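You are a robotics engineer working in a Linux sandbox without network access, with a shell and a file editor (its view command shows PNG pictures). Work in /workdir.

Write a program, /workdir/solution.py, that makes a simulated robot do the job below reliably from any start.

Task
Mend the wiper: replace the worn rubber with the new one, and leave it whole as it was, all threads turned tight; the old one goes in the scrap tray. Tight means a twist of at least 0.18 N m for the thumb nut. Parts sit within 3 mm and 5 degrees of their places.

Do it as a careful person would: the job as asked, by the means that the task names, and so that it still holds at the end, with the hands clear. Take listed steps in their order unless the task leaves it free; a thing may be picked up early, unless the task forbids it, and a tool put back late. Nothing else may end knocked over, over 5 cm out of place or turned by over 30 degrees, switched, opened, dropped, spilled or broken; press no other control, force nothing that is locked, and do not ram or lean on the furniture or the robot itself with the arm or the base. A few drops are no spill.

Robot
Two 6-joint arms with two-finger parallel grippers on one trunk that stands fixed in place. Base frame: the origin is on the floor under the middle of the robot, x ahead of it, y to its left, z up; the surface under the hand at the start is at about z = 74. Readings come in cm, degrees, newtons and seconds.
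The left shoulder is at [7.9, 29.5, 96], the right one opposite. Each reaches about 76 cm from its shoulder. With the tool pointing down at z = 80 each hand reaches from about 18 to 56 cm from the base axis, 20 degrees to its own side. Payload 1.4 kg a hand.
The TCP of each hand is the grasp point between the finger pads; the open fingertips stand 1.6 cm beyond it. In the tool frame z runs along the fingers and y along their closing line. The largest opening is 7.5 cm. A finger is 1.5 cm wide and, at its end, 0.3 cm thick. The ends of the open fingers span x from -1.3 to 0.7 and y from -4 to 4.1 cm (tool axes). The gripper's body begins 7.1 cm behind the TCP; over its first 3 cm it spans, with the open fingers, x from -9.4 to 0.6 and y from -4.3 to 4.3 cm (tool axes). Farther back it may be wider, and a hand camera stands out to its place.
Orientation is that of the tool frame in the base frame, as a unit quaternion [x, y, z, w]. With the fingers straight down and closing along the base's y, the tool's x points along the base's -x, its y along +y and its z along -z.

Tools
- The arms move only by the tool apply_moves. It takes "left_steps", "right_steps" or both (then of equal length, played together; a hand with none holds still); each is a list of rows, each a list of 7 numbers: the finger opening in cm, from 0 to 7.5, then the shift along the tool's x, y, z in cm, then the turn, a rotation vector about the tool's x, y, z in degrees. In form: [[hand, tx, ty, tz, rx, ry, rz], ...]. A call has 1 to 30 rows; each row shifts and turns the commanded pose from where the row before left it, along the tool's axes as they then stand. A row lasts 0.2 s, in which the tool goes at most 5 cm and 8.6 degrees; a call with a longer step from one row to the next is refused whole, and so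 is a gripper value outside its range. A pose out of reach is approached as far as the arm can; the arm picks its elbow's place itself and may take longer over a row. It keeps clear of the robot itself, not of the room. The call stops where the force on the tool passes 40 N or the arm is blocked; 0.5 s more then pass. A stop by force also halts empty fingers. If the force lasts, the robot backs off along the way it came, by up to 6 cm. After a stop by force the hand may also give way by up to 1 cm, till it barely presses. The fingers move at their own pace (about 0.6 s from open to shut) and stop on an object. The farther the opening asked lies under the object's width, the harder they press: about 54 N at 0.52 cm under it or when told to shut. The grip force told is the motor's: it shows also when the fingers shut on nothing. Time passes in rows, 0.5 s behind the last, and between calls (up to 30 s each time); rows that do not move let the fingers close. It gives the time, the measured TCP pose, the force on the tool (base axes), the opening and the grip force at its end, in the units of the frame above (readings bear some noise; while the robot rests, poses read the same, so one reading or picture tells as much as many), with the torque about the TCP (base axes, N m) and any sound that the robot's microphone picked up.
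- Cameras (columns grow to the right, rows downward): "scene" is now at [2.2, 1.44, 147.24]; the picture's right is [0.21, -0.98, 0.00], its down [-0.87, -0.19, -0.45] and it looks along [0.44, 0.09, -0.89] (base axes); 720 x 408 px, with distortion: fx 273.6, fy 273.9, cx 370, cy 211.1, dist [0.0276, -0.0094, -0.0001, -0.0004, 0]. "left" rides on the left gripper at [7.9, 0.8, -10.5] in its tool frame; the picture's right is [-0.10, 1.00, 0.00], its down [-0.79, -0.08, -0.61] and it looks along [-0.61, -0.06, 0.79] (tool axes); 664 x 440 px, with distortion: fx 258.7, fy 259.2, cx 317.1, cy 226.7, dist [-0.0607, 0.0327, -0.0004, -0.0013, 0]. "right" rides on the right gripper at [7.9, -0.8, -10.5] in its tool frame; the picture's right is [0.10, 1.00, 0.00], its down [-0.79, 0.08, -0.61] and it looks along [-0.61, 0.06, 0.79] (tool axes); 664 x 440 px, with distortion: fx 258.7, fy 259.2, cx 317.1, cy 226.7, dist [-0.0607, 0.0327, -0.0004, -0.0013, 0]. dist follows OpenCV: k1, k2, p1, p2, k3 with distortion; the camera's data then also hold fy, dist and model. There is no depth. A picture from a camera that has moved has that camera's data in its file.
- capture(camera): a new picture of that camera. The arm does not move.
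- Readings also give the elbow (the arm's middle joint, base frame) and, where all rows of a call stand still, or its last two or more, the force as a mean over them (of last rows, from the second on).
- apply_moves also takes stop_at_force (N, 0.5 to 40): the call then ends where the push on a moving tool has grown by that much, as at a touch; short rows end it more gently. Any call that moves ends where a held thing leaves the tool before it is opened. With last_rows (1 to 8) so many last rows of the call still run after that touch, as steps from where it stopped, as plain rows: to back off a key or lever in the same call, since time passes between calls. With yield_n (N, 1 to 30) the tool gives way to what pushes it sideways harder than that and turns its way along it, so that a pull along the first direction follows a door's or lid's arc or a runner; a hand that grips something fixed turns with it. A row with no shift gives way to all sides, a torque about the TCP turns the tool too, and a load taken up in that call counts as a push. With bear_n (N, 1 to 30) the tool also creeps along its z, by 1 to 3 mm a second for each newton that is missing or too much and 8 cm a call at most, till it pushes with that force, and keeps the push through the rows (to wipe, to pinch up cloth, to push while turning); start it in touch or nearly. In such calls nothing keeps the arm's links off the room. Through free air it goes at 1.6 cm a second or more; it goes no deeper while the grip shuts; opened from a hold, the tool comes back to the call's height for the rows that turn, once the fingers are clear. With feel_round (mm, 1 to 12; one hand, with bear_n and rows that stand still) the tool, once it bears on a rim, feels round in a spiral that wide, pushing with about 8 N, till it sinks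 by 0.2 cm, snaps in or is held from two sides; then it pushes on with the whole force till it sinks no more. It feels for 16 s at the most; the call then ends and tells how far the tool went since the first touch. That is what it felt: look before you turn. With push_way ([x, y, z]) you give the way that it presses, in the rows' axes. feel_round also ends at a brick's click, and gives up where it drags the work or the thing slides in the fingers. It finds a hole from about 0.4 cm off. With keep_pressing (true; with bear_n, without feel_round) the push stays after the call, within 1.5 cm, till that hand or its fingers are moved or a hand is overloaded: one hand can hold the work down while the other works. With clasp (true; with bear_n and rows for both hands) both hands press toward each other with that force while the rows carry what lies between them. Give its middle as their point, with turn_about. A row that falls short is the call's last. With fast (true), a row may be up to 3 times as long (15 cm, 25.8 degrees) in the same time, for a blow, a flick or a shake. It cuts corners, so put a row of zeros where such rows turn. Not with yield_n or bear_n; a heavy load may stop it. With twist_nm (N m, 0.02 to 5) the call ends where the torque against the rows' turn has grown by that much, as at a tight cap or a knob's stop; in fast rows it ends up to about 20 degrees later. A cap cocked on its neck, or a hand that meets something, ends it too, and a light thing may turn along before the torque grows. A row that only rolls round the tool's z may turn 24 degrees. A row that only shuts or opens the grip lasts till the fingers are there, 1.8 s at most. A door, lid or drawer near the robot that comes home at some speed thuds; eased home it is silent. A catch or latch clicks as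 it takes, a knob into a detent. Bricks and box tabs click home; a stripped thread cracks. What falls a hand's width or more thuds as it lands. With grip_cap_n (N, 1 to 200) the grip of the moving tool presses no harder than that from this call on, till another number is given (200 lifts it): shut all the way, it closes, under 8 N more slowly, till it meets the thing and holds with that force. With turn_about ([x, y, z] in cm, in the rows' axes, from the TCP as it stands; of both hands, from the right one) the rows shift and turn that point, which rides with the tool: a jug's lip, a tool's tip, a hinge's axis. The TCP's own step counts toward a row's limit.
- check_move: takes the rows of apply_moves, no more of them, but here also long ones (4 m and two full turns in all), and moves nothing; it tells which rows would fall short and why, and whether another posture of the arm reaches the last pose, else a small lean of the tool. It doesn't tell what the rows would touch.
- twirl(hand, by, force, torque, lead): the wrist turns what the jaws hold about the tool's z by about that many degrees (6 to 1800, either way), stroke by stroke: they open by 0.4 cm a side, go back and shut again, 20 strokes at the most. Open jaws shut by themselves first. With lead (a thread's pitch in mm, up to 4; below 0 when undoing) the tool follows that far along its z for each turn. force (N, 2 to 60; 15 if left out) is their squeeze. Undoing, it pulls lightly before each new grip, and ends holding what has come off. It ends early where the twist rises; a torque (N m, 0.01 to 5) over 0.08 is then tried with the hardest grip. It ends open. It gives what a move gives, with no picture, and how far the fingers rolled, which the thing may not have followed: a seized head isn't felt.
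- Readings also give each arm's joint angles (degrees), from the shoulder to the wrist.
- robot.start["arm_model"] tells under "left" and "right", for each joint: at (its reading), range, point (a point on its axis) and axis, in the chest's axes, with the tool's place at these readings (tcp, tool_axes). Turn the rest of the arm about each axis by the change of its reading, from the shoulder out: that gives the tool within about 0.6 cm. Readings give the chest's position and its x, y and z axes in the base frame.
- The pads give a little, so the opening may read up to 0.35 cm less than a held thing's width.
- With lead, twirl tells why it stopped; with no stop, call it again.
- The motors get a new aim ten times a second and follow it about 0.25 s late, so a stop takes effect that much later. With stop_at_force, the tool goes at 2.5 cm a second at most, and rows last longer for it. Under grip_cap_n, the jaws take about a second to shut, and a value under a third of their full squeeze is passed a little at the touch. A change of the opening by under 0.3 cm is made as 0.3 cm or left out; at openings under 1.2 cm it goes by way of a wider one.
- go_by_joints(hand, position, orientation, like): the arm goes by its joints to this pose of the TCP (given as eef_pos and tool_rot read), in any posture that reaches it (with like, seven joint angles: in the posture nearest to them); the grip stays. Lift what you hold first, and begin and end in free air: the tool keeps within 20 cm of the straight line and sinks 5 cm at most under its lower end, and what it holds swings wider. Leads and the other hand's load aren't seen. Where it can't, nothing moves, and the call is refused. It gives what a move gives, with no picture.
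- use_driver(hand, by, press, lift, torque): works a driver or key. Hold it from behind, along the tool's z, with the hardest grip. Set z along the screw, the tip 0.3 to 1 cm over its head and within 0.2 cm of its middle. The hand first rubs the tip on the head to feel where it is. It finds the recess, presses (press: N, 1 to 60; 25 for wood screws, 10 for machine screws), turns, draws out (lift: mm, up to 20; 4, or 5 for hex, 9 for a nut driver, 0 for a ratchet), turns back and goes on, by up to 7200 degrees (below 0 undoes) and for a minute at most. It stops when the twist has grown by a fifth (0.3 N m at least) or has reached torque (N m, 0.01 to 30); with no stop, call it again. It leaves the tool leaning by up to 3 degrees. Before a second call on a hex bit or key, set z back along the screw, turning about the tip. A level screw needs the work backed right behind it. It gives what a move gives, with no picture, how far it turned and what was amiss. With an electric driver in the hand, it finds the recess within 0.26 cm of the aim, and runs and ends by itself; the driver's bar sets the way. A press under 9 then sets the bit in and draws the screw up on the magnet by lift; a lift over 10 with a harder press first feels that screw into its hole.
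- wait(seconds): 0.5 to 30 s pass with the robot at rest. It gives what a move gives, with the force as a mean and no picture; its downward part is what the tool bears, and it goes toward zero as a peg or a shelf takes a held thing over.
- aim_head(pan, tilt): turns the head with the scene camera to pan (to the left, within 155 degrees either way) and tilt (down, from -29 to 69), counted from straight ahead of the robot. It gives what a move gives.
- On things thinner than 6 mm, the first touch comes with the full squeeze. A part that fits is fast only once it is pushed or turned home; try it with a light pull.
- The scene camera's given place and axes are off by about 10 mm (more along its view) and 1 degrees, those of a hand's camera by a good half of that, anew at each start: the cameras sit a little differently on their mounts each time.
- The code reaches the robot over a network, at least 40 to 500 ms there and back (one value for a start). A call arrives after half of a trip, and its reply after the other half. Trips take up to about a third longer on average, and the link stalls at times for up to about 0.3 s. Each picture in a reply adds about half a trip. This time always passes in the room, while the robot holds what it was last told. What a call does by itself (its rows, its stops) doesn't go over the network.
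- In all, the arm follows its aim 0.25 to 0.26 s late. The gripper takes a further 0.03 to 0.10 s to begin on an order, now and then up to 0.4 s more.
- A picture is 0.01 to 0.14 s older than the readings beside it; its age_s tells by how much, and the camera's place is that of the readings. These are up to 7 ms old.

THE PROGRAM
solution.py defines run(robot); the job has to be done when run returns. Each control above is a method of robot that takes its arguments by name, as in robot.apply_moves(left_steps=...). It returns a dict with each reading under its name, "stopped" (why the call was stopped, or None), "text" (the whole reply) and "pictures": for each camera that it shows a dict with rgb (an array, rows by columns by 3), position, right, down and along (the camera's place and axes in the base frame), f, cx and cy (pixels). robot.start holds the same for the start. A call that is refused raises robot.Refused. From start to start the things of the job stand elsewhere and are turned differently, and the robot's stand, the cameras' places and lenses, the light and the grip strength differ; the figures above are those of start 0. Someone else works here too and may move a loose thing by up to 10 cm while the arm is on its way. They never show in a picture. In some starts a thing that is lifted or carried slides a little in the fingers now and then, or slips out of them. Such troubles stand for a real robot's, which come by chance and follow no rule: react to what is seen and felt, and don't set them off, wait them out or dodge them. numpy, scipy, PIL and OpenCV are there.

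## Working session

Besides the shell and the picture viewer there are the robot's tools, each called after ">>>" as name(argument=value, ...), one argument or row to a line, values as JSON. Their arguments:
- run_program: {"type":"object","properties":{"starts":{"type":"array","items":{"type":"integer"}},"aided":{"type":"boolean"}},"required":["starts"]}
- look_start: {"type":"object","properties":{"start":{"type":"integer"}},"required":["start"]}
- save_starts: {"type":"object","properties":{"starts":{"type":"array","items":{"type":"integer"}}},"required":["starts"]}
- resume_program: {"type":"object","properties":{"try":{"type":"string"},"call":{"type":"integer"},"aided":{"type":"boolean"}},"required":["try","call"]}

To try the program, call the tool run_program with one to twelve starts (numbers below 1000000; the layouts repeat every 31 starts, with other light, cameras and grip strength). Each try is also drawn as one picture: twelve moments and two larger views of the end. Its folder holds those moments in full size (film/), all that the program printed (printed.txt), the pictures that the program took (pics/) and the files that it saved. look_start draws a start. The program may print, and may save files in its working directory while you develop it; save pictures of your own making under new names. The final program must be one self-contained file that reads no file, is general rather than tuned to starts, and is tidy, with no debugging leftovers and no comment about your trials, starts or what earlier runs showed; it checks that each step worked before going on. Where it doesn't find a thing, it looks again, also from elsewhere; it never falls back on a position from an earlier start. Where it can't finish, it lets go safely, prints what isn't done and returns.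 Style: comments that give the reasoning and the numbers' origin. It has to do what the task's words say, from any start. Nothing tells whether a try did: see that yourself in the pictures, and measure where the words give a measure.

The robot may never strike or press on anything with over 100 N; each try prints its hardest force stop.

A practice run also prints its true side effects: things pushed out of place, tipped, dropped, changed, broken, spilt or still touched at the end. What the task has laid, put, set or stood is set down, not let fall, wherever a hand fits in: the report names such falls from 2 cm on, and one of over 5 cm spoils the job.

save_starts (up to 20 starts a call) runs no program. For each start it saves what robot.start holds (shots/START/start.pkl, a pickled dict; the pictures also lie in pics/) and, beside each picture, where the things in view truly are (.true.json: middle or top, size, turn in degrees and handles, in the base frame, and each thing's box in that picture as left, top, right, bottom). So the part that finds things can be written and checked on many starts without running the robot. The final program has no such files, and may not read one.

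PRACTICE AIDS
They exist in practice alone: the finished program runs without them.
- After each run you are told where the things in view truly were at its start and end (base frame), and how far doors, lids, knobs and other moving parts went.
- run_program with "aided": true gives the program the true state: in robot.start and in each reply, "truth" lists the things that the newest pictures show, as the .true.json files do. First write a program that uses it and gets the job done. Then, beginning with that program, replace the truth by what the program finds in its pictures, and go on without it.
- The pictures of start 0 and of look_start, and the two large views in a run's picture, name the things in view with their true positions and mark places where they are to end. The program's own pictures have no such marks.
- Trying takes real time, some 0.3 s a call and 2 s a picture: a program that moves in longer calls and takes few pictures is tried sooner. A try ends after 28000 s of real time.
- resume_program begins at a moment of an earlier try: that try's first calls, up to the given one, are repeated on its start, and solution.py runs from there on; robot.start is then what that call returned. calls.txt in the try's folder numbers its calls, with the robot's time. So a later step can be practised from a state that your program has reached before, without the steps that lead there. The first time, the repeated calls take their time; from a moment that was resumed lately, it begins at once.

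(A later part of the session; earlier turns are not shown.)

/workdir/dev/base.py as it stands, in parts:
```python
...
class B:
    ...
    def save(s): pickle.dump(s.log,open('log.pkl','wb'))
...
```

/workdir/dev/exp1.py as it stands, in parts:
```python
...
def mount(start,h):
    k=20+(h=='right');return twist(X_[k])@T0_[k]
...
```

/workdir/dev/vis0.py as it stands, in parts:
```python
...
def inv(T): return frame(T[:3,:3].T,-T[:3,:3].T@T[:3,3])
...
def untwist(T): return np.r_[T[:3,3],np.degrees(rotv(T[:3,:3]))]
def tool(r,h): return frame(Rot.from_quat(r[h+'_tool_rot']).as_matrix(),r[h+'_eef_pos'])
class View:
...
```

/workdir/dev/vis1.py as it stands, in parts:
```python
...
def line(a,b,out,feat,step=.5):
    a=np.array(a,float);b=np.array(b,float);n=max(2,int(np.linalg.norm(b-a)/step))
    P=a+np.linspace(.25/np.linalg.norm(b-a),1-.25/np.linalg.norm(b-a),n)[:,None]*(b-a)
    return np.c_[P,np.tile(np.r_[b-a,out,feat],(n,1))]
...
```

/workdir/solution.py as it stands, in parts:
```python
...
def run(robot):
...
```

View /tmp/m.png

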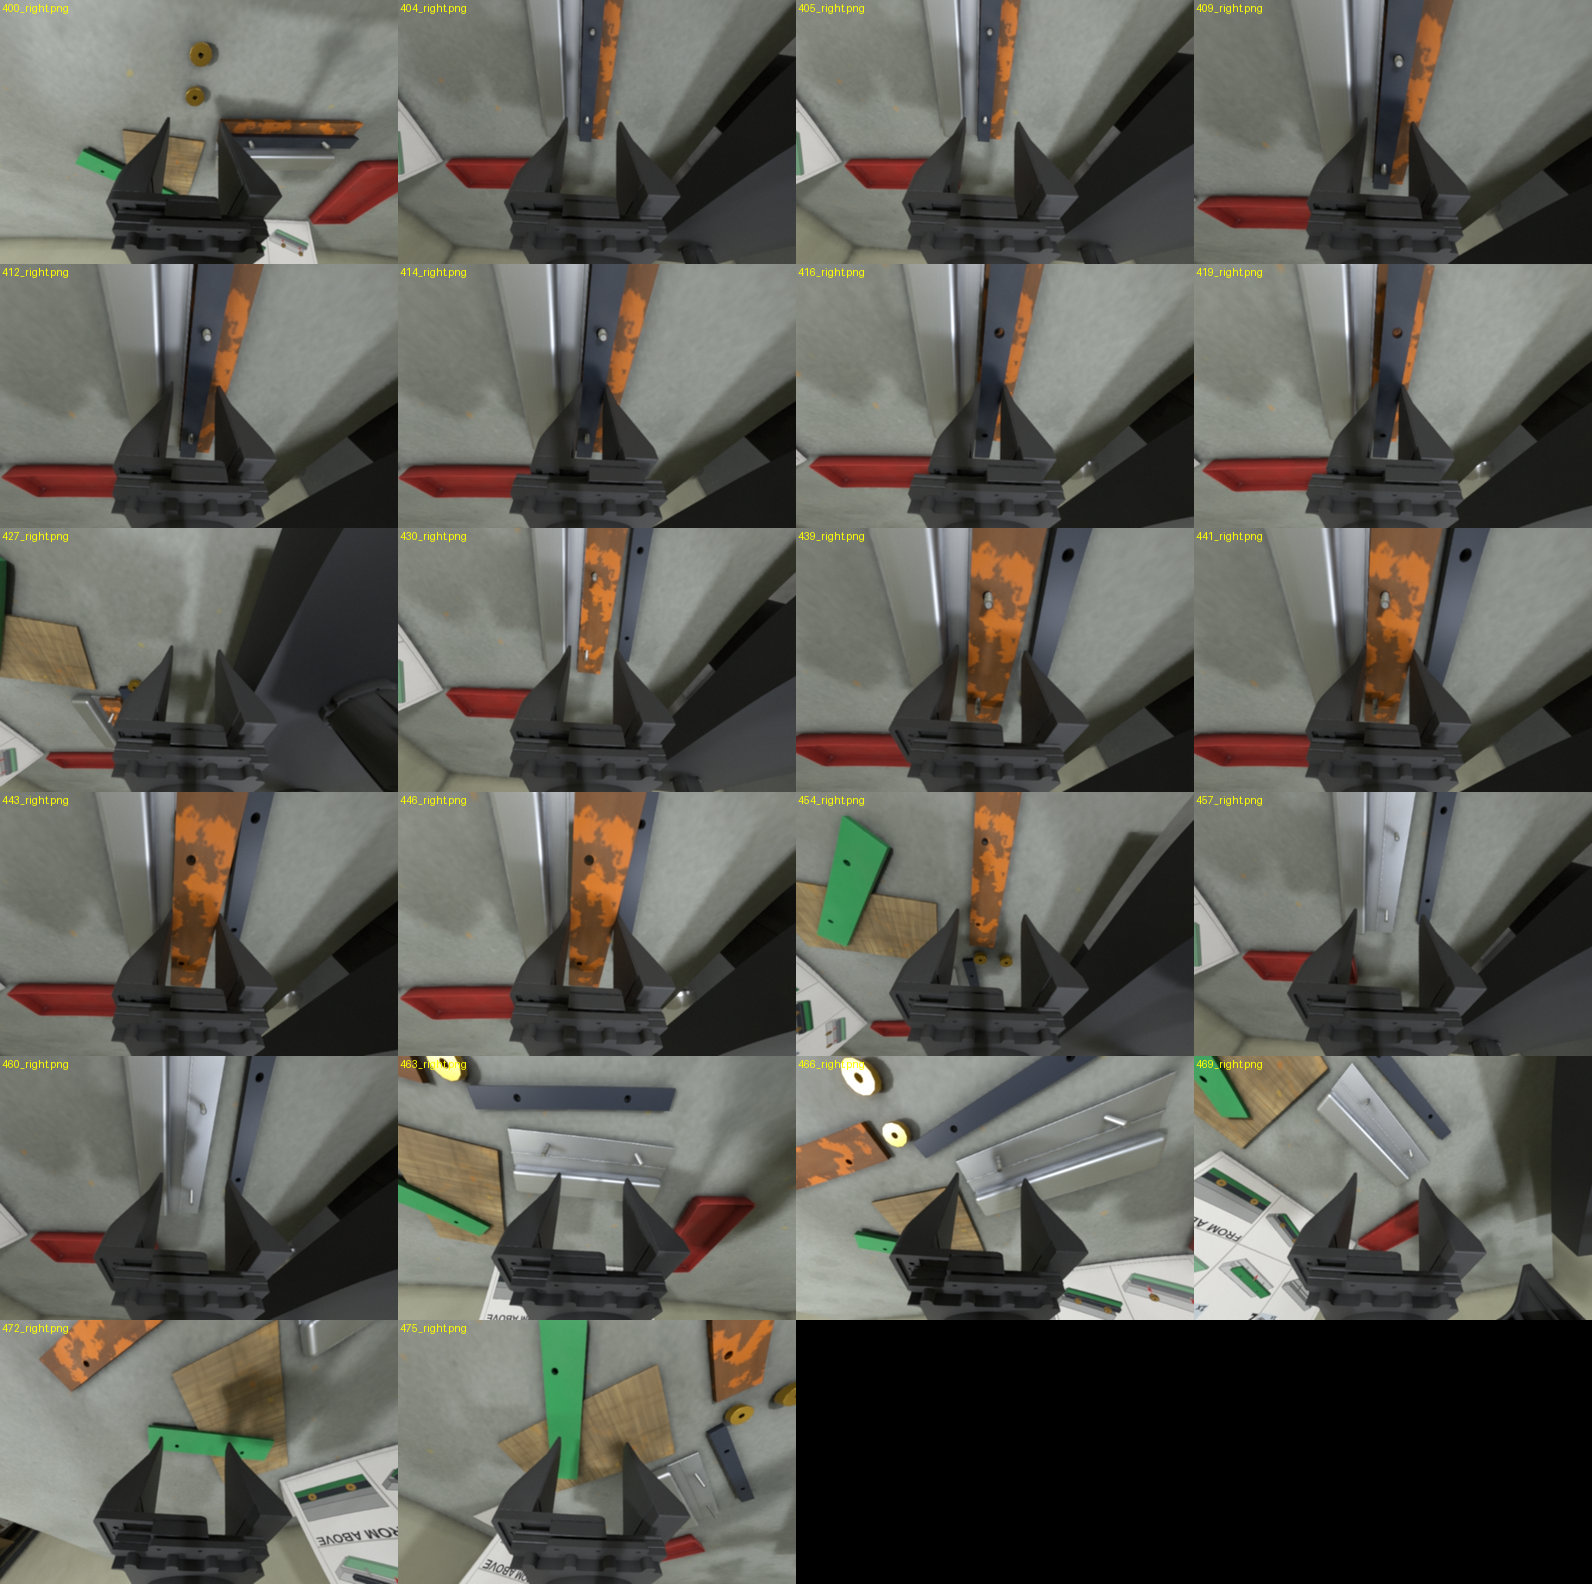

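```bash
cd /workdir; python3 - <<'E'
from PIL import Image
d='runs/033_start10/pics/'
M=Image.new('RGB',(1500,1200))
for f,b,s,p in(('463',(160,90,480,250),2.8,(0,0)),('466',(250,10,650,280),2.2,(0,450)),('460',(210,0,400,280),3,(900,0)),('416',(300,80,380,150),4,(900,850)),('443',(280,80,360,150),4,(1200,850))):
    i=Image.open(d+f+'_right.png').crop(b);M.paste(i.resize((int(i.width*s),int(i.height*s)),Image.BICUBIC),p)
M.save('/tmp/m.png')
import pickle
off,Tct,W,log=pickle.load(open('runs/033_start10/state.pkl','rb'))
print([(l[0],len(l[4])) for l in log]);print(log[-1][4])
E
grep -n "" runs/033_start10/calls.txt | sed -n '370,376p'
```

```text
[('no nuts', 10), ('bar open', 10), ('bar shut', 10), ('bar up', 10), ('bar up2', 10), ('parked', 0), ('rubber', 0), ('rub open', 0), ('rub shut', 0), ('rub up', 0), ('rub up2', 0), ('parked', 0), ('bare', 0), ('bare', 0), ('bare', 0), ('bare', 0), ('bare', 0), ('new', 0), ('new', 0)]
[]
370:370 598.0 s apply_moves
371:371 598.8 s apply_moves
372:372 598.8 s capture
373:373 601.0 s apply_moves
374:374 603.1 s apply_moves
375:375 606.7 s apply_moves
376:376 607.9 s apply_moves
```

View /tmp/m.png

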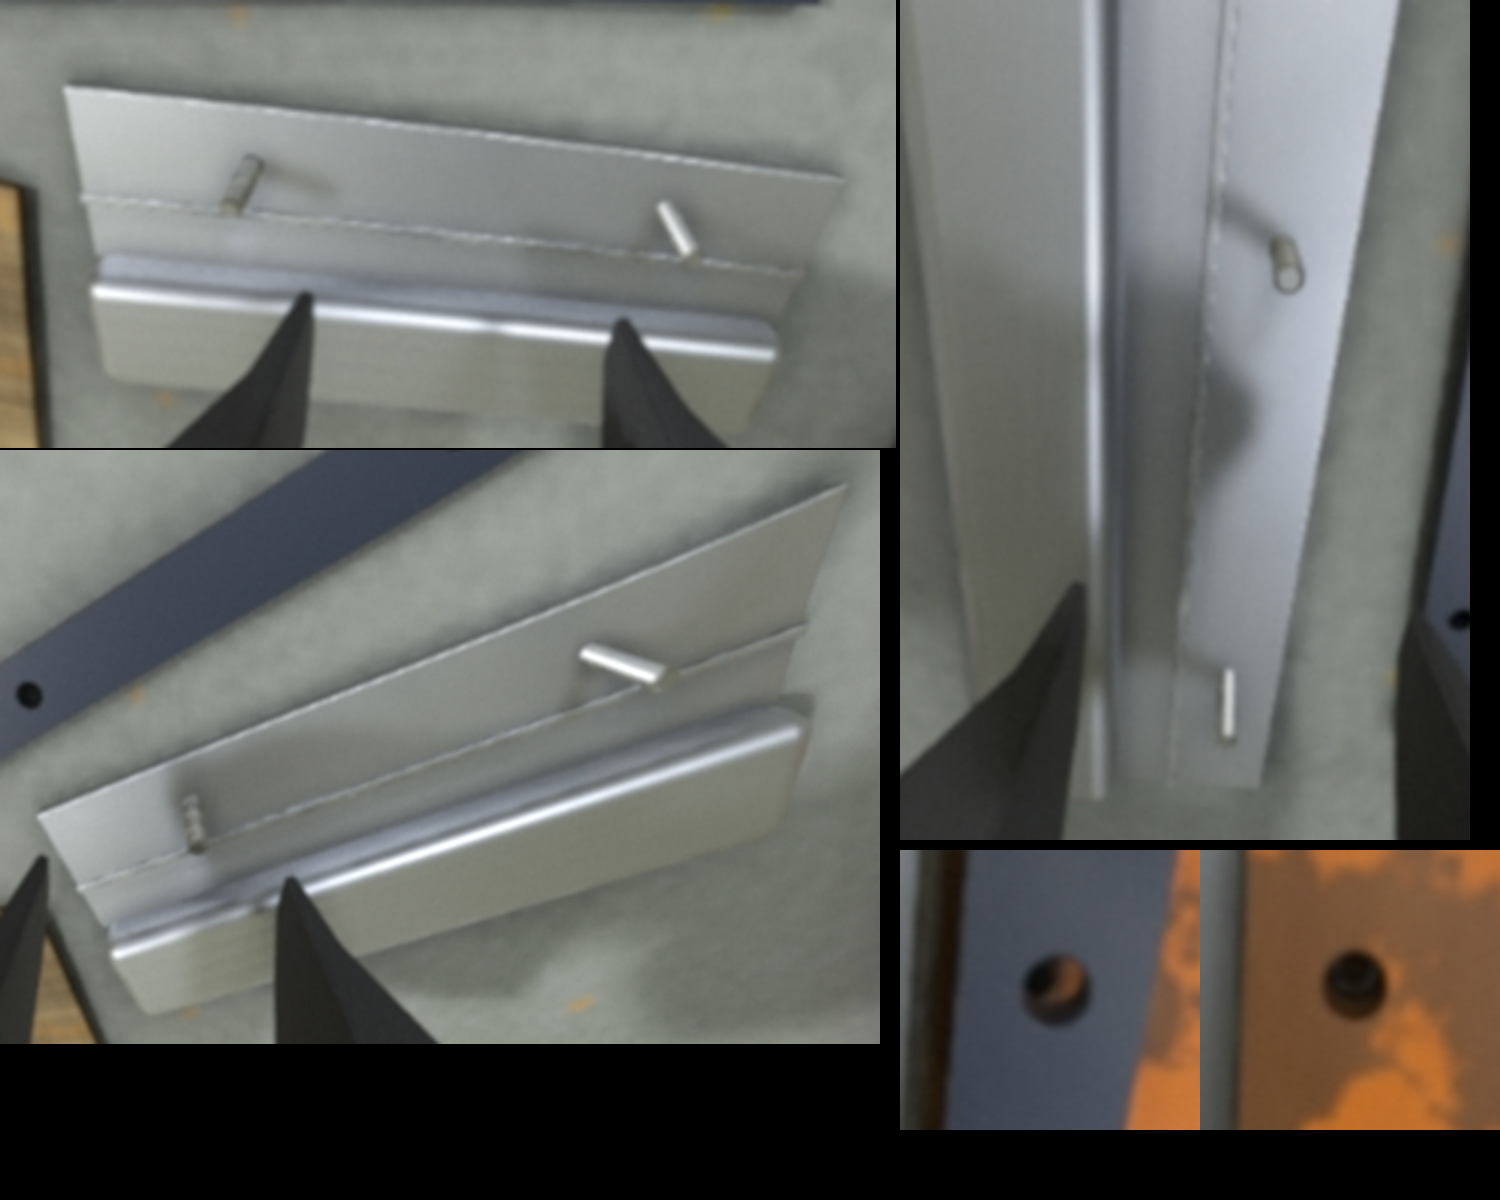

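```bash
mkdir -p /workdir/src; cd /workdir; cat > src/p0_geometry.py <<'E'
"""Mend the wiper: swap its worn rubber for the new one and screw it together again.

Units are cm, degrees, N and N m. Poses are 4 x 4 matrices, in the base frame unless named
otherwise. The wiper's own frame lies on the table midway between its two studs: x runs along
the wiper, y points to its grip and z up. The rubbers and the clamp bar carry that same frame
with them, so a part is in its place when its pose equals the wiper's.
"""
import itertools

import cv2
import numpy as np
from scipy.optimize import least_squares
from scipy.spatial.transform import Rotation

TABLE = 74.0        # height of the table top, from the robot's description


class Stuck(Exception):
    """A step that cannot be finished; the text says which."""


# ---------------------------------------------------------------------------------------------
# Poses
# ---------------------------------------------------------------------------------------------

def rotation(vector):
    """Rotation matrix of a rotation vector in degrees."""
    return cv2.Rodrigues(np.radians(np.asarray(vector, float)))[0]


def rotation_vector(R):
    return np.degrees(Rotation.from_matrix(R).as_rotvec())


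def frame(R=np.eye(3), p=(0, 0, 0)):
    T = np.eye(4)
    T[:3, :3], T[:3, 3] = R, p
    return T


def shift(x=0, y=0, z=0):
    return frame(p=(x, y, z))


def turn(x=0, y=0, z=0):
    return frame(rotation((x, y, z)))


def inverse(T):
    return frame(T[:3, :3].T, -T[:3, :3].T @ T[:3, 3])


def apply(T, points):
    return np.asarray(points, float) @ T[:3, :3].T + T[:3, 3]


def from_vector(x):
    """Pose of six numbers: a shift and a rotation vector."""
    return frame(rotation(x[3:]), x[:3])


def to_vector(T):
    return np.r_[T[:3, 3], rotation_vector(T[:3, :3])]


def gap(A, B):
    """Shift and turn, in base axes, that lead from pose A to pose B."""
    return np.r_[B[:3, 3] - A[:3, 3], rotation_vector(B[:3, :3] @ A[:3, :3].T)]


def moved(A, g):
    """Pose A after the shift and turn g, in base axes."""
    return frame(rotation(g[3:]) @ A[:3, :3], A[:3, 3] + g[:3])


def raised(T, dz):
    return shift(z=dz) @ T


def wrap(angle):
    return (angle + 180) % 360 - 180


def yaw_of(T):
    """Heading of a pose, read from its y axis; for a tool that is the closing line."""
    return np.degrees(np.arctan2(-T[0, 1], T[1, 1]))


def tilt_of(T):
    return np.degrees(np.arccos(min(1.0, abs(T[2, 2]))))


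def lying(p, yaw):
    return frame(rotation((0, 0, yaw)), p)


def levelled(T):
    return lying(T[:3, 3], yaw_of(T))


def down(p, yaw, pitch=0, lean=0):
    """Tool pose with the fingers down. At yaw 0 the camera is on the robot's side of them.

    Pitch tips the tool about its closing line (below 0 the fingers point away from the camera,
    which gains reach); lean tips it sideways.
    """
    return lying(p, yaw) @ turn(y=180) @ turn(x=lean) @ turn(y=pitch)
E
cat > src/p3_arm.py <<'E'


# ---------------------------------------------------------------------------------------------
# Arms
# ---------------------------------------------------------------------------------------------

JOINTS = [0, 1, 3, 4, 5, 6]      # the third reading belongs to a joint that this arm lacks
ELBOW, ROLL = 2, 5

# The joints as measured on this robot, in degrees of command ahead of the reading.
SAG = np.array([0, -0.17, -0.2, 0, 0, -0.08])               # middle of the friction band
SLIDING = np.array([0.36, 1.3, 0.75, 0.8, 0.6, 0.58])       # lead that keeps a joint going
BREAKAWAY = np.array([0.52, 1.45, 1.05, 0.95, 0.88, 0.8])   # lead that starts it
PULSE_GAIN = np.array([0.55, 1.1, 1.0, 0.8, 0.7, 0.7])      # travel per degree of lead beyond that
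LEAST_STEP = np.array([0.06, 0.15, 0.25, 0.1, 0.08, 0.08])  # scatter of the smallest step
STIFFNESS = np.array([1.4, 1.4, 1.4, 0.175, 0.175, 0.175])  # N m per degree
JOINT_SETS = [np.array(s, bool) for s in itertools.product((0, 1), repeat=6) if any(s)]

FINGERTIP = 1.6     # the fingertips stand this far beyond the TCP
FULL_GRIP = 200     # the grip cap that lifts the cap


class Dropped(Exception):
    """What the hand held has left it."""


class Arm:
    """One arm, steered in joint space.

    Its joints are soft, stick by a degree or so, and read some degrees off their true angles.
    So the arm keeps a model of itself with these offsets, plans joint angles with it, leads each
    joint by its friction, and turns the result into rows. `pose` is the tool's true pose as far
    as the model knows it.
    """

    def __init__(self, robot, name):
        self.robot, self.name = robot, name
        self.side = 1 if name == "left" else -1
        model, chest = robot.start["arm_model"][name], np.array(robot.start["chest position"])
        self.zero = np.array(model["at"])[JOINTS]
        self.limits = np.array(model["range"])[JOINTS]
        self.points = np.array(model["point"])[JOINTS] + chest
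        self.axes = np.array(model["axis"])[JOINTS]
        self.axes /= np.linalg.norm(self.axes, axis=1)[:, None]
        self.home = frame(Rotation.from_matrix(np.array(model["tool_axes"]).T).as_matrix(),
                          np.array(model["tcp"]) + chest)
        self.base = self.points[0, :2]
        self.offsets = np.zeros(6)
        self.read(robot.start)
        self.aim_q, self.aim_pose = self.q, self.chain(self.q)[0]    # what the motors were told
        self.anchored = False
        self.opening = self.width
        self.mount = inverse(self.aim_pose) @ View(robot.start["pictures"][name]).camera

    # --- kinematics ---

    def chain(self, q):
        """Tool pose at these joint angles, and its Jacobian (cm and degrees per degree)."""
        T, axes, points = np.eye(4), [], []
        for axis, point, angle in zip(self.axes, self.points, q - self.zero):
            axes.append(T[:3, :3] @ axis)
            points.append(apply(T, point))
            R = rotation(axis * angle)
            T = T @ frame(R, point - R @ point)
        T = T @ self.home
        linear = np.radians(np.cross(axes, T[:3, 3] - np.array(points)))
        return T, np.vstack([linear.T, np.array(axes).T])

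    def fk(self, q):
        return self.chain(q + self.offsets)[0]

    def jacobian(self, q):
        return self.chain(q + self.offsets)[1]

    def ik(self, T, q):
        q = np.array(q, float)
        for _ in range(25):
            A, J = self.chain(q + self.offsets)
            error = gap(A, T)
            if np.abs(error).max() < 1e-3:
                break
            step = np.linalg.solve(J.T @ J + 1e-5 * np.eye(6), J.T @ error)
            q += step * min(1, 20 / np.abs(step).max())
        return q

    def bearing(self, p):
        return np.degrees(np.arctan2(p[1] - self.base[1], p[0] - self.base[0]))

    def posture(self, T, roll=None):
        """Elbow-up joint angles for a pose with the fingers roughly down."""
        bearing = self.bearing(T[:2, 3])
        if roll is None:
            roll = self.side * wrap(yaw_of(T) - bearing)
        return self.ik(T, [-self.side * bearing, 30, 100, 50, 90, roll])

    def reaches(self, T, elbow=25):
        """Whether the pose leaves room for the joint offsets, with the elbow bent this much."""
        q = self.posture(T)
        inside = (q > self.limits[:, 0] + 5).all() and (q < self.limits[:, 1] - 5).all()
        return inside and q[ELBOW] > elbow and np.abs(gap(self.fk(q), T)).max() < 0.05

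    def yaw_at_roll(self, p, roll, pitch=0):
        """The tool's yaw at point p when the last joint stands at `roll`."""
        yaw = self.bearing(p) + self.side * roll
        for _ in range(5):
            yaw += 0.9 * self.side * (roll - self.posture(down(p, yaw, pitch), roll)[ROLL])
        return yaw

    def way(self, q, T, step, swing):
        """Poses on a straight line to T that turn the way round which the last joint allows."""
        A, change = self.fk(q), self.posture(T) - q
        yaw = self.side * (change[ROLL] - change[0])
        g = gap(A, frame(rotation((0, 0, -yaw)) @ T[:3, :3], T[:3, 3]))
        n = max(1, int(np.ceil(max(np.linalg.norm(g[:3]) / step,
                                   (abs(yaw) + np.linalg.norm(g[3:])) / swing))))
        return [moved(moved(A, g * t), np.r_[0, 0, 0, 0, 0, yaw * t])
                for t in np.arange(1, n + 1) / n]

    # --- readings and rows ---

    def read(self, reply):
        """Take in a reply. The TCP reads finer than the joints do, so it refines their angles."""
        q = np.array(reply[self.name + "_joint angles"])[JOINTS]
        told = frame(Rotation.from_quat(reply[self.name + "_tool_rot"]).as_matrix(),
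                     reply[self.name + "_eef_pos"])
        T, J = self.chain(q)
        weight = np.array([100, 100, 100, 15, 15, 15])      # inverse rounding of the readings
        self.q = q + np.linalg.lstsq(np.vstack([J * weight[:, None], 25 * np.eye(6)]),
                                     np.r_[gap(T, told) * weight, np.zeros(6)], rcond=None)[0]
        self.width = reply[self.name + "_gripper_width"]
        self.twist = reply[self.name + "_moment"][2]
        return reply

    @property
    def pose(self):
        return self.fk(self.q)

    def play(self, aims, **options):
        """Send joint aims as rows, one aim a row. Returns whether all of them ran."""
        aims = np.array(aims)
        if (aims < self.limits[:, 0]).any() or (aims > self.limits[:, 1]).any():
            raise Stuck(f"the {self.name} arm cannot reach that far")
        for first in range(0, len(aims), 30):
            rows = []
            for q in aims[first:first + 30]:
                # Rows count to 0.01 and add up, so the aim is tracked as rounded.
                step = to_vector(inverse(self.aim_pose) @ self.chain(q)[0]).round(2)
                rows.append([float(self.opening), *step.tolist()])
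                self.aim_q, self.aim_pose = q, self.aim_pose @ from_vector(step)
            reply = self.read(self.robot.apply_moves(**{self.name + "_steps": rows}, **options))
            if reply["stopped"] or "out of reach" in reply["text"]:
                self.aim_q, self.aim_pose = self.q, self.chain(self.q)[0]
                self.anchored = False
                if "left the tool" in reply["text"]:
                    raise Dropped
                return False
        return True

    def anchor(self):
        """After a stop the motors' aim is only roughly known; a pose in the base frame fixes it."""
        q = self.ik(raised(self.pose, 0.5), self.q)
        T = self.chain(q)[0]
        position = T[:3, 3].round(2)
        quaternion = Rotation.from_matrix(T[:3, :3]).as_quat().round(3)
        try:
            self.read(self.robot.go_by_joints(hand=self.name, position=position.tolist(),
                                              orientation=quaternion.tolist()))
        except self.robot.Refused:
            return
        self.aim_q, self.aim_pose = q, frame(Rotation.from_quat(quaternion).as_matrix(), position)
        self.anchored = True

    # --- moves ---

    def move(self, *poses, step=3.0):
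        """Through free air by straight lines; good to about a centimetre."""
        aims = [self.aim_q]
        for T in poses:
            for A in self.way(aims[-1], T, step, 4 * step):
                aims.append(self.ik(A, aims[-1]))
        return self.play(aims[1:], fast=True)

    def follow(self, poses, press=0.0, rest=True):
        """Along a path with each joint led by its friction; good to 1 or 2 mm.

        `press` is a downward force. It is made of joint torques, because a lower aim would
        also bend the soft wrist sideways.
        """
        q, goal, lead, aims = self.q, self.q, np.zeros(6), []
        for T in poses:
            q = self.ik(T, q)
            going = np.abs(q - goal) > 0.6 * LEAST_STEP
            lead = np.where(going, np.sign(q - goal), lead)
            goal = np.where(going, q, goal)
            torque = -press * np.degrees(self.jacobian(q)[2]) / 100
            aims.append(goal + SAG + lead * SLIDING + torque / STIFFNESS)
        if rest:
            aims += [aims[-1], q + SAG]
        return self.play(aims, fast=True)

    def glide(self, T, step=0.4, **options):
        return self.follow(self.way(self.q, T, step, 7.5 * step), **options)

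    def relax(self):
        """Aim where the arm is: it stops pushing, and its links no longer bend."""
        self.play([self.q + SAG], fast=True)

    def open(self, width):
        self.opening = width
        self.play([self.aim_q])

    def grip(self, force=FULL_GRIP):
        self.opening = 0.0
        self.play([self.aim_q], grip_cap_n=force)

    def trim(self, miss, tries=10):
        """Pulse single joints until every entry of miss(q) lies within 1.

        A sticking joint cannot creep, but a short lead beyond its breakaway makes it jump by a
        known amount. Each jump scatters, so as few joints as will do are used.
        """
        breakaway, joints = np.array([BREAKAWAY, BREAKAWAY]), np.arange(6)
        for _ in range(tries):
            q, error = self.q, miss(self.q)
            if np.abs(error).max() < 1:
                return True
            J = np.array([(error - miss(q + d)) / 0.02 for d in 0.02 * np.eye(6)]).T
            leverage, plans = (J ** 2).sum(0), []
            for used in JOINT_SETS:
                A, step = J[:, used], np.zeros(6)
                step[used] = np.linalg.solve(A.T @ A + np.diag(0.02 * leverage[used] + 0.05),
                                             A.T @ error)
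                scatter = (leverage * (LEAST_STEP ** 2 + (0.15 * step) ** 2))[used].sum()
                plans.append((((error - J @ step) ** 2).sum() + scatter, step))
            step = min(plans, key=lambda plan: plan[0])[1]
            sign, size, upward = np.sign(step), np.abs(step), (step > 0).astype(int)
            lead = breakaway[upward, joints] + size + np.minimum(size, 1.5) * (0.9 / PULSE_GAIN - 1)
            self.play([q + SAG + sign * lead] * 2 + [q + SAG + step], fast=True)
            # Friction differs from place to place: learn from how far each joint went.
            went = (self.q - q) * sign
            better = np.clip(0.5 * (0.9 * size - went) / PULSE_GAIN, -0.25, 0.25)
            breakaway[upward, joints] += np.abs(sign) * np.where(went < 0.3 * size,
                                                                 0.15 * BREAKAWAY, better)
        return np.abs(miss(self.q)).max() < 1

    def settle(self, T, within):
        """Bring the tool to T; `within` holds the tolerances of shift and turn in base axes."""
        return self.trim(lambda q: gap(self.fk(q), T) / within)

    def nod(self, dz):
        """Lower or lift the tool by the shoulder alone. The other joints stay stuck as they
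        are, which makes this the arm's one move that repeats to a few tenths of a millimetre."""
        q, step = self.q, np.zeros(6)
        step[1] = dz / self.jacobian(q)[2, 1]
        lead, n = np.sign(step) * SLIDING, int(np.ceil(abs(dz) / 0.2))
        aims = [q + SAG + lead + step * t for t in np.arange(1, n + 1) / n]
        self.play(aims + [aims[-1], q + SAG + step], fast=True)

    def poise(self, held, goal, hover, within):
        """Hover where a nod takes the frame `held` (in the tool's frame) to the pose `goal`."""
        def height(q):
            return (self.fk(q) @ held)[2, 3]

        def miss(q):
            landed, tick = q.copy(), np.array([0, 0.1, 0, 0, 0, 0])
            for _ in range(2):
                z = height(landed)
                landed += tick * (goal[2, 3] - z) / (height(landed + tick) - z)
            error = gap(self.fk(landed) @ held, goal)
            error[2] = goal[2, 3] + hover - height(q)
            return error / within
        return self.trim(miss)

    # --- the hand's camera ---

    def look(self):
        reply = self.read(self.robot.capture(camera=self.name))
        view = View(reply["pictures"][self.name], self.pose @ self.mount)
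        view.usable &= ~hand_outline(view, self.mount, self.width)
        return view
E
python3 - <<'E'
import sys;sys.path.insert(0,'/workdir/dev')
from vis0 import *
import pickle
for n in(0,1,5,10):
    s=pickle.load(open(f'/workdir/shots/{n}/start.pkl','rb'))
    for h in('left','right'): print(n,h,untwist(inv(tool(s,h))@View(s['pictures'][h]).T).round(2),s['pictures'][h]['f'])
E
```

```text
0 left [  7.93   0.79 -10.51 -28.51 -31.44  91.62] 258.7
0 right [  7.91  -0.75 -10.48 -30.63 -27.81  81.03] 258.7
1 left [  7.92   0.77 -10.51 -28.51 -31.46  91.67] 258.7
1 right [  7.93  -0.75 -10.51 -30.58 -27.72  81.05] 258.7
5 left [  7.92   0.77 -10.52 -28.51 -31.44  91.73] 258.7
5 right [  7.92  -0.79 -10.47 -30.61 -27.74  81.11] 258.7
10 left [  7.95   0.78 -10.55 -28.41 -31.44  91.81] 258.7
10 right [  7.91  -0.76 -10.46 -30.55 -27.7   81.25] 258.7
```

```bash
cd /workdir; cat > src/p1_camera.py <<'E'


# ---------------------------------------------------------------------------------------------
# Pictures, and fitting the edges of a known shape to them
# ---------------------------------------------------------------------------------------------

class View:
    """A picture with its camera's lens and pose."""

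    def __init__(self, picture, camera=None):
        self.image = picture["rgb"].astype(np.float32)
        axes = np.array([picture["right"], picture["down"], picture["along"]]).T
        told = frame(Rotation.from_matrix(axes).as_matrix(), picture["position"])
        self.camera = told if camera is None else camera
        self.focal = np.array([picture["f"], picture.get("fy", picture["f"])])
        self.centre = np.array([picture["cx"], picture["cy"]])
        self.distortion = np.array(picture.get("dist", np.zeros(5)), float)
        self.usable = np.zeros(self.image.shape[:2], bool)
        self.usable[4:-4, 4:-4] = True

    def pixels(self, pose, points):
        """Pixels of points given in the frame `pose`; those far out of sight land outside."""
        return self.through_lens(apply(inverse(self.camera) @ pose, points))

    def through_lens(self, points):
        x, y = np.moveaxis(points[..., :2] / np.maximum(points[..., 2:], 0.01), -1, 0)
        k1, k2, p1, p2, k3 = self.distortion
        r = np.minimum(x * x + y * y, 3.0)      # the lens's polynomial ends with the picture
        k = 1 + r * (k1 + r * (k2 + r * k3))
        return np.stack([x * k + 2 * p1 * x * y + p2 * (r + 2 * x * x),
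                         y * k + p1 * (r + 2 * y * y) + 2 * p2 * x * y], -1) * self.focal + self.centre

    def shows(self, uv):
        height, width = self.usable.shape
        return self.usable[np.clip(uv[..., 1], 0, height - 1).astype(int),
                           np.clip(uv[..., 0], 0, width - 1).astype(int)]

    def sample(self, uv, image=None):
        uv = np.clip(uv, -10, 5000).astype(np.float32)
        return cv2.remap(self.image if image is None else image, uv[..., 0], uv[..., 1],
                         cv2.INTER_CUBIC, borderMode=cv2.BORDER_REPLICATE)

    def crossings(self, uv, normal, reach, colour):
        """Along each normal, where the image falls most steeply in the given colour.

        A colour of zeros takes any change. Returns the offsets in pixels, and which were found.
        """
        s = np.arange(-reach - 1, reach + 1.01, 0.5)
        across, along = s[None, :, None] * normal[:, None], normal[:, None, ::-1] * [-1, 1]
        profile = sum(self.sample(uv[:, None] + across + k * along) for k in (-1, 0, 1)) / 3
        change, s = (profile[:, :-3] - profile[:, 3:]) / 1.5, (s[:-3] + s[3:]) / 2
        colour = np.broadcast_to(colour, (len(uv), 3))
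        slope = np.where(colour.any(1)[:, None], np.einsum("ijk,ik->ij", change, colour),
                         np.linalg.norm(change, axis=2) / np.sqrt(3))
        inner = slope[:, 1:-1]
        peak = (inner >= slope[:, :-2]) & (inner > slope[:, 2:]) & (inner > 0)
        merit = np.sqrt(np.where(peak, inner, 0)) * np.exp(-0.5 * (s[1:-1] / reach) ** 2)
        k, i = merit.argmax(1) + 1, np.arange(len(uv))
        before, at, after = slope[i, k - 1], slope[i, k], slope[i, k + 1]
        offset = s[k] + 0.25 * (before - after) / np.minimum(before - 2 * at + after, -1e-6)
        return offset, peak.any(1) & (at > 3)       # 3 levels a pixel stand clear of the grain


# An edge is a row of 12 numbers: a point, the edge's direction, the direction that leads off the
# thing, and the colour in which the thing stands out from what lies beside it.

def segment(a, b, outward, colour, spacing=0.5):
    a, b = np.array(a, float), np.array(b, float)
    n = max(2, int(np.linalg.norm(b - a) / spacing))
    points = a + ((np.arange(n) + 0.5) / n)[:, None] * (b - a)
    return np.c_[points, np.tile(np.r_[b - a, outward, colour], (n, 1))]


def circle(centre, radius, colour, n):
    angle = np.arange(n) * 2 * np.pi / n
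    c, s, zero = np.cos(angle), np.sin(angle), np.zeros(n)
    return np.c_[centre + radius * np.c_[c, s, zero], -s, c, zero, c, s, zero,
                 np.tile(colour, (n, 1))]


def top_edges(box, colour):
    (x0, y0, _), (x1, y1, z) = box
    return np.vstack([segment((x0, y0, z), (x1, y0, z), (0, -1, 0), colour),
                      segment((x0, y1, z), (x1, y1, z), (0, 1, 0), colour),
                      segment((x0, y0, z), (x0, y1, z), (-1, 0, 0), colour, 0.3),
                      segment((x1, y0, z), (x1, y1, z), (1, 0, 0), colour, 0.3)])


def silhouette(box, eye, colour):
    """The edges of a box that part a face turned to the eye from one turned away."""
    edges = []
    for i, sj, sk in itertools.product(range(3), (0, 1), (0, 1)):
        j, k = (i + 1) % 3, (i + 2) % 3
        a, outward = box[0].copy(), np.zeros(3)
        a[j], a[k], outward[j], outward[k] = box[sj, j], box[sk, k], 2 * sj - 1, 2 * sk - 1
        b = a.copy()
        b[i] = box[1, i]
        facing = (eye - a) * outward > 0
        if facing[j] != facing[k]:
            edges.append(segment(a, b, outward, colour, 0.5 if i == 0 else 0.3))
    return np.vstack(edges)


def unhidden(edges, eye, boxes):
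    """The edges that none of the boxes hides from the eye."""
    for box in boxes:
        ray = eye - edges[:, :3]
        t = (box[:, None] - edges[:, :3]) / np.where(np.abs(ray) < 1e-9, 1e-9, ray)
        enter, leave = t.min(0).max(1), t.max(0).min(1)
        edges = edges[~((leave > enter + 1e-4) & (leave > 0.01) & (enter < 1))]
    return edges


def projected(view, pose, edges):
    """Pixels of the edge points, and there the unit normals that lead off the thing."""
    uv = view.pixels(pose, edges[:, :3])
    along = view.pixels(pose, edges[:, :3] + 1e-3 * edges[:, 3:6]) - uv
    off = view.pixels(pose, edges[:, :3] + 1e-2 * edges[:, 6:9]) - uv
    normal = along[:, ::-1] * [1, -1] / (np.linalg.norm(along, axis=1)[:, None] + 1e-12)
    return uv, normal * np.where((normal * off).sum(1) < 0, -1, 1)[:, None]


class Fit:
    """The pose at which a shape's edges fall on the edges in one or more views.

    `shape(eye)` gives the edges to be seen from an eye in the shape's frame, `spread` how far
    the pose may lie from the guess (shift and turn, in its own axes). `share` is the part of the
    edge points that found their edge, and `certainty` the inverse covariance of the result.
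    """

    def __init__(self, views, shape, guess, spread, reaches=(8, 6, 4, 3, 2, 2, 1.5), begin=None):
        x = np.zeros(6) if begin is None else np.array(begin, float)
        prior = np.diag(1 / np.array(spread, float) ** 2)
        self.pose, self.share, self.count, self.certainty = guess, 0.0, 0, prior
        for reach in reaches:
            terms = [self.terms(view, shape, guess, x, reach) for view in views]
            J, offset, found = (np.concatenate(part) for part in zip(*terms))
            if len(offset) < 8:
                return
            step, scale = np.zeros(6), max(0.4, reach / 4)
            for _ in range(4):
                weight = found / (1 + ((offset - J @ step) / scale) ** 2) / max(0.7, scale) ** 2
                certainty = J.T @ (J * weight[:, None]) + prior
                step = np.linalg.solve(certainty, J.T @ (weight * offset) - prior @ x)
            x += step
        good = found & (np.abs(offset - J @ step) < 0.8)
        self.pose, self.certainty = guess @ from_vector(x), certainty
        self.share, self.count = good.mean(), good.sum()

    @staticmethod
    def terms(view, shape, guess, x, reach):
        pose = guess @ from_vector(x)
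        edges = shape((inverse(pose) @ view.camera)[:3, 3])
        edges = edges[view.shows(view.pixels(pose, edges[:, :3]))]
        if not len(edges):
            return np.zeros((0, 6)), np.zeros(0), np.zeros(0, bool)
        uv, normal = projected(view, pose, edges)
        J = [((view.pixels(guess @ from_vector(x + d), edges[:, :3]) - uv) * normal).sum(1) / 1e-3
             for d in 1e-3 * np.eye(6)]
        return (np.array(J).T, *view.crossings(uv, normal, reach, edges[:, 9:]))


# A finger's outline as the hand's camera sees it, measured in its pictures: tool axes, with y
# counted from the finger's pad.
FINGER = np.array([[-3.985, 0.172, -2.331], [-1.758, 0.02, 0.128], [-0.465, 0.013, 1.537],
                   [0.544, 0.022, 1.565], [0.637, 0.265, 1.556], [0.623, 0.763, -1.161],
                   [0.62, 2.295, -4.808]])


def hand_outline(view, mount, width):
    """The pixels that the gripper itself covers, with a margin."""
    mask, to_camera = np.zeros(view.usable.shape, np.uint8), inverse(mount)
    finger = np.vstack([[-8, 0, -4], FINGER, [0.6, 3, -6.5]]) + [0, width / 2, 0]
    finger = np.vstack([finger, [0.6, 0, -6.5], [-8, 0, -6.5]])
    for side in (1, -1):
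        uv = view.through_lens(apply(to_camera, finger * [1, side, 1]))
        cv2.fillPoly(mask, [uv.round().astype(np.int32)], 1)
    mask[int(view.through_lens(apply(to_camera, [0.6, 0, -5.8]))[1]):] = 1
    return cv2.dilate(mask, np.ones((7, 7), np.uint8)) > 0


def fit_mount(picture, mount, width):
    """The camera's true pose on the hand, from where it sees the fingers; and the fit's share."""
    view, edges = View(picture, mount), []
    for side in (1, -1):
        outline = (FINGER + [0, width / 2, 0]) * [1, side, 1]
        for a, b, n in zip(outline[:-1], outline[1:], (10, 6, 4, 2, 8, 10)):
            points = a + np.linspace(0.15, 0.85, n)[:, None] * (b - a)
            outward = side * np.cross(b - a, a - mount[:3, 3])
            edges.append(np.c_[points, np.tile(np.r_[b - a, outward, DARKER], (n, 1))])
    edges = np.vstack(edges)
    edges[:, :3] = apply(inverse(mount), edges[:, :3])
    edges[:, 3:6], edges[:, 6:9] = edges[:, 3:6] @ mount[:3, :3], edges[:, 6:9] @ mount[:3, :3]

    # The camera may sit 5 mm off, which is many pixels: first try shifts all round.
    light = cv2.GaussianBlur(np.log(view.image.max(2) + 10), (0, 0), 1.5)
    side_way = np.arange(-2, 2.01, 0.12)
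    shifts = np.array(list(itertools.product(side_way, side_way, np.arange(-2.4, 2.41, 0.3))))
    normal, uv = projected(view, mount, edges)[1], view.through_lens(edges[:, :3] + shifts[:, None])
    step = view.sample(uv + 2.5 * normal, light) - view.sample(uv - 2.5 * normal, light)
    begin = np.r_[shifts[np.clip(step, -0.3, 0.5).mean(1).argmax()], 0, 0, 0]
    fit = Fit([view], lambda eye: edges, mount, (0.13, 0.13, 0.26, 0.2, 0.2, 0.2),
              (5, 3, 3, 2, 2, 1.5), begin)
    return mount @ inverse(fit.pose) @ mount, fit.share
E
cat > src/p2_things.py <<'E'


# ---------------------------------------------------------------------------------------------
# The things of the job
# ---------------------------------------------------------------------------------------------

# Sizes in the wiper's frame, measured in the pictures; a box is its two opposite corners.
RUBBER = np.array([[-11, -3.25, 0.6], [11, 1.25, 1.5]])
BAR = np.array([[-11, -1.1, 1.5], [11, 1.1, 2.5]])
PLATE = np.array([[-11, -1.6, 0], [11, 3.7, 0.6]])
GRIP = np.array([[-11, 3.7, 0], [11, 7.6, 3.0]])
WHOLE = np.array([[-11, -3.25, 0], [11, 7.6, 4.0]])
TRAY = np.array([[-13, -5, 0], [13, 5, 2.2]])
NUT = np.array([[-1.3, -1.3, 0], [1.3, 1.3, 1.5]])      # in its own frame
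STUDS = (-6, 6)
STUD_TOP, STUD_RADIUS, HOLE_RADIUS = 3.6, 0.27, 0.36
TRAY_FLOOR = 0.4

# Weights of red, green and blue in which each thing stands out from what lies beside it.
ORANGE, GREEN, YELLOW = np.array([1, 0, -1]), np.array([-1, 1, 0]), np.array([0.3, 0.7, -1])
NAVY, DARKER, ANY = np.array([-1, 0, 0.6]), -np.ones(3) / 3, np.zeros(3)


def nut_edges(eye, foot=(0, 0, 0)):
    """The far half of a nut's upper rim (the near half lies brass on brass), and its bore."""
    top = foot + NUT[1] * [0, 0, 1]
    rim = circle(top, 1.27, YELLOW, 24)
    return np.vstack([rim[((eye - rim[:, :3]) * rim[:, 6:9]).sum(1) < 0],
                      circle(top, 0.3, -YELLOW, 8)])


def wiper_shape(rubber, bar, nuts):
    """The wiper with a rubber of this colour, maybe the bar, and nuts {stud: height over the bar}."""
    feet = [np.array([u, 0, BAR[1, 2] + lift]) for u, lift in nuts.items()]

    def shape(eye):
        edges = top_edges(RUBBER, rubber)
        if bar:
            edges = np.vstack([edges[edges[:, 1] < BAR[0, 1] - 0.2], silhouette(BAR, eye, NAVY)])
        edges = unhidden(edges, eye, [GRIP] + [BAR] * bar + [NUT + foot for foot in feet])
        return np.vstack([edges] + [nut_edges(eye, foot) for foot in feet])
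    return shape


# --- searching the table from above ---

CELL = 0.25
PLAN_X = np.arange(14, 76, CELL)        # ends before the leaflet, whose drawings have the same colours
PLAN_Y = np.arange(-56, 56, CELL)


def ramp(value, low, high):
    return np.clip((value - low) / (high - low), 0, 1)


class Plan:
    """A view redrawn from straight above at one height, as maps of how much each cell has of
    each thing's colour. Colours count relative to the table's, which cancels light and tint."""

    def __init__(self, view, height):
        x, y = np.meshgrid(PLAN_X, PLAN_Y, indexing="ij")
        uv = view.pixels(np.eye(4), np.stack([x, y, np.full_like(x, TABLE + height)], -1))
        self.seen = view.shows(uv)
        level = np.log(np.maximum(view.sample(uv, cv2.GaussianBlur(view.image, (0, 0), 0.7)), 0) + 6)
        maps = np.stack([level[..., 0] - level[..., 1], level[..., 2] - level[..., 1], level[..., 1]], -1)
        plain = self.seen & (np.abs(maps[..., :2]).max(-1) < 0.25)
        if plain.sum() > 100:
            plain &= maps[..., 2] > np.percentile(maps[plain, 2], 70) - 0.5
            maps -= np.median(maps[plain], axis=0)
        red, blue, light = np.moveaxis(maps, -1, 0)     # logarithms: red and blue over green, green
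        self.red, self.blue, self.light = red, blue, light
        self.colours = {
            "green": ramp(-red, 0.2, 0.45),
            "red": ramp(red, 0.45, 0.7) * ramp(blue + 0.5 * red, 0.0, 0.2),
            "orange": ramp(red, 0.2, 0.34) * ramp(-blue - 0.4 * red, 0.0, 0.12),
            "brass": ramp(-blue - 1.3 * np.abs(red), 0.15, 0.4),
            "navy": ramp(-light, 0.2, 0.5) * ramp(blue - red, 0.06, 0.18),
        }

    def search(self, patches, yaws, near=None, within=15):
        """Best place for a pattern of (colour, box) patches: its score (1 at best) and its pose.

        A patch gains where it covers its colour, and loses where it covers another or where its
        colour goes on beyond it. What is out of sight counts neither way.
        """
        half = int((max(np.abs(box[:, :2]).max() for _, box in patches) * 1.15 + 1.5) / CELL)
        grid = np.stack(np.meshgrid(*[np.arange(-half, half + 1) * CELL] * 2, indexing="ij"), -1)
        allowed = np.ones(self.seen.shape, bool) if near is None else \
            np.hypot(PLAN_X[:, None] - near[0], PLAN_Y - near[1]) < within
        best = (-1.0, np.eye(4))
        for yaw in yaws:
            local, score, area = grid @ rotation((0, 0, yaw))[:2, :2], 0, 0
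            for colour, box in patches:
                beyond = np.maximum(box[0, :2] - local, local - box[1, :2]).max(-1)
                inside, around = ramp(-beyond, -CELL / 2, CELL / 2), (beyond > 0.3) & (beyond < 1.3)
                has = (self.colours[colour] * self.seen).astype(np.float32)
                score = score + self.correlate(has, 2 * inside - around) - self.correlate(self.seen, inside)
                area += inside.sum()
            i, j = np.unravel_index(np.where(allowed, score, -np.inf).argmax(), score.shape)
            if score[i, j] / area > best[0]:
                best = (score[i, j] / area, lying((PLAN_X[i], PLAN_Y[j], TABLE), yaw))
        return best

    @staticmethod
    def correlate(image, kernel):
        return cv2.filter2D(image.astype(np.float32), -1, kernel.astype(np.float32),
                            borderType=cv2.BORDER_CONSTANT)
E
cat > dev/build.py <<'E'
import glob,sys
src=''.join(open(f).read() for f in sorted(glob.glob('/workdir/src/p*.py')))
open('/workdir/dev/sol.py','w').write(src)
if len(sys.argv)>1:
    if sys.argv[1]=='final': open('/workdir/solution.py','w').write(src)
    else: open('/workdir/solution.py','w').write(src+"\n\nimport sys; sys.path.insert(0,'/workdir/dev')\n"+open('/workdir/dev/harness.py').read()+"\n\ndef run(robot):\n    devrun(robot,"+sys.argv[1]+")\n")
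E
python3 dev/build.py; cat > dev/t_mount.py <<'E'
from sol import *
import sol,pickle,mountfit,vis0,time
np.set_printoptions(suppress=True,precision=2,linewidth=200)
class Rb: pass
for n in range(0,8):
    r=Rb();r.start=pickle.load(open(f'/workdir/shots/{n}/start.pkl','rb'))
    for h in('left','right'):
        A=Arm(r,h);p=r.start['pictures'][h];t=time.time();m,sh=fit_mount(p,A.mount,A.width);t=time.time()-t
        T,H,s2=mountfit.fit_mount(vis0.View(p),h,A.width)
        print(n,h,to_vector(inverse(A.mount)@m),'%.2f %.2f'%(sh,s2),to_vector(T@m),'%.1fs'%t)
E
cd dev; python3 t_mount.py
```

```text
0 left [ 0.1   0.34 -0.59 -0.    0.05 -0.06] 0.86 0.86 [ 0.01 -0.05  0.02 -0.22 -0.04  0.02] 0.3s
0 right [-0.2  -0.31 -0.4   0.18 -0.01  0.19] 0.93 0.93 [ 0.01 -0.01  0.01 -0.01 -0.07 -0.05] 0.2s
1 left [0.48 0.34 0.54 0.   0.31 0.22] 1.00 0.99 [-0.07 -0.03 -0.01 -0.13  0.27 -0.12] 0.2s
1 right [-0.05 -0.27 -0.12  0.19  0.14  0.32] 0.95 0.94 [ 0.05 -0.02  0.   -0.1  -0.2  -0.02] 0.2s
2 left [ 0.67 -0.62  1.14  0.41  0.46 -0.01] 0.82 0.82 [-0.02 -0.04 -0.03 -0.29  0.08 -0.05] 0.2s
2 right [-0.43  0.16 -1.22 -0.07 -0.19  0.32] 0.99 0.97 [-0.04 -0.01  0.03 -0.02  0.13 -0.11] 0.2s
3 left [ 0.45 -0.66 -0.4   0.41  0.43  0.25] 0.78 0.72 [ 0.02 -0.04  0.04 -0.2  -0.14 -0.12] 0.1s
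3 right [ 0.15 -0.26 -0.65  0.02  0.22  0.35] 0.94 0.94 [-0.05  0.03  0.01  0.16  0.15 -0.17] 0.2s
4 left [-0.06  0.07  1.42 -0.04 -0.06 -0.01] 0.81 0.80 [-0.    0.01 -0.02  0.03  0.03  0.02] 0.1s
4 right [-0.03  0.57 -0.4  -0.35 -0.06 -0.04] 1.00 1.00 [-0.04  0.01  0.02  0.11  0.16 -0.03] 0.2s
5 left [-0.44 -0.56 -0.36  0.32 -0.14  0.45] 0.70 0.82 [ 0.03  0.19  0.01  0.77 -0.24 -0.6 ] 0.2s
5 right [-0.1   0.14 -0.06 -0.02 -0.03  0.36] 0.97 1.00 [-0.15 -0.02  0.01 -0.12  0.53 -0.28] 0.2s
6 left [-0.43  0.35  0.4   0.04 -0.14  0.47] 0.88 0.84 [-0.02 -0.07  0.01 -0.33  0.04 -0.15] 0.2s
6 right [-0.29 -0.18 -0.14 -0.07 -0.09 -0.05] 0.97 0.99 [ 0.15  0.05 -0.02  0.25 -0.52  0.24] 0.1s
7 left [ 0.33  0.13 -0.51 -0.04  0.16 -0.16] 0.78 0.78 [ 0.02 -0.01  0.02 -0.02 -0.08  0.05] 0.2s
7 right [ 0.05  0.26  0.72 -0.07  0.06 -0.01] 0.89 0.89 [ 0.04 -0.   -0.   -0.01 -0.15  0.05] 0.2s
```

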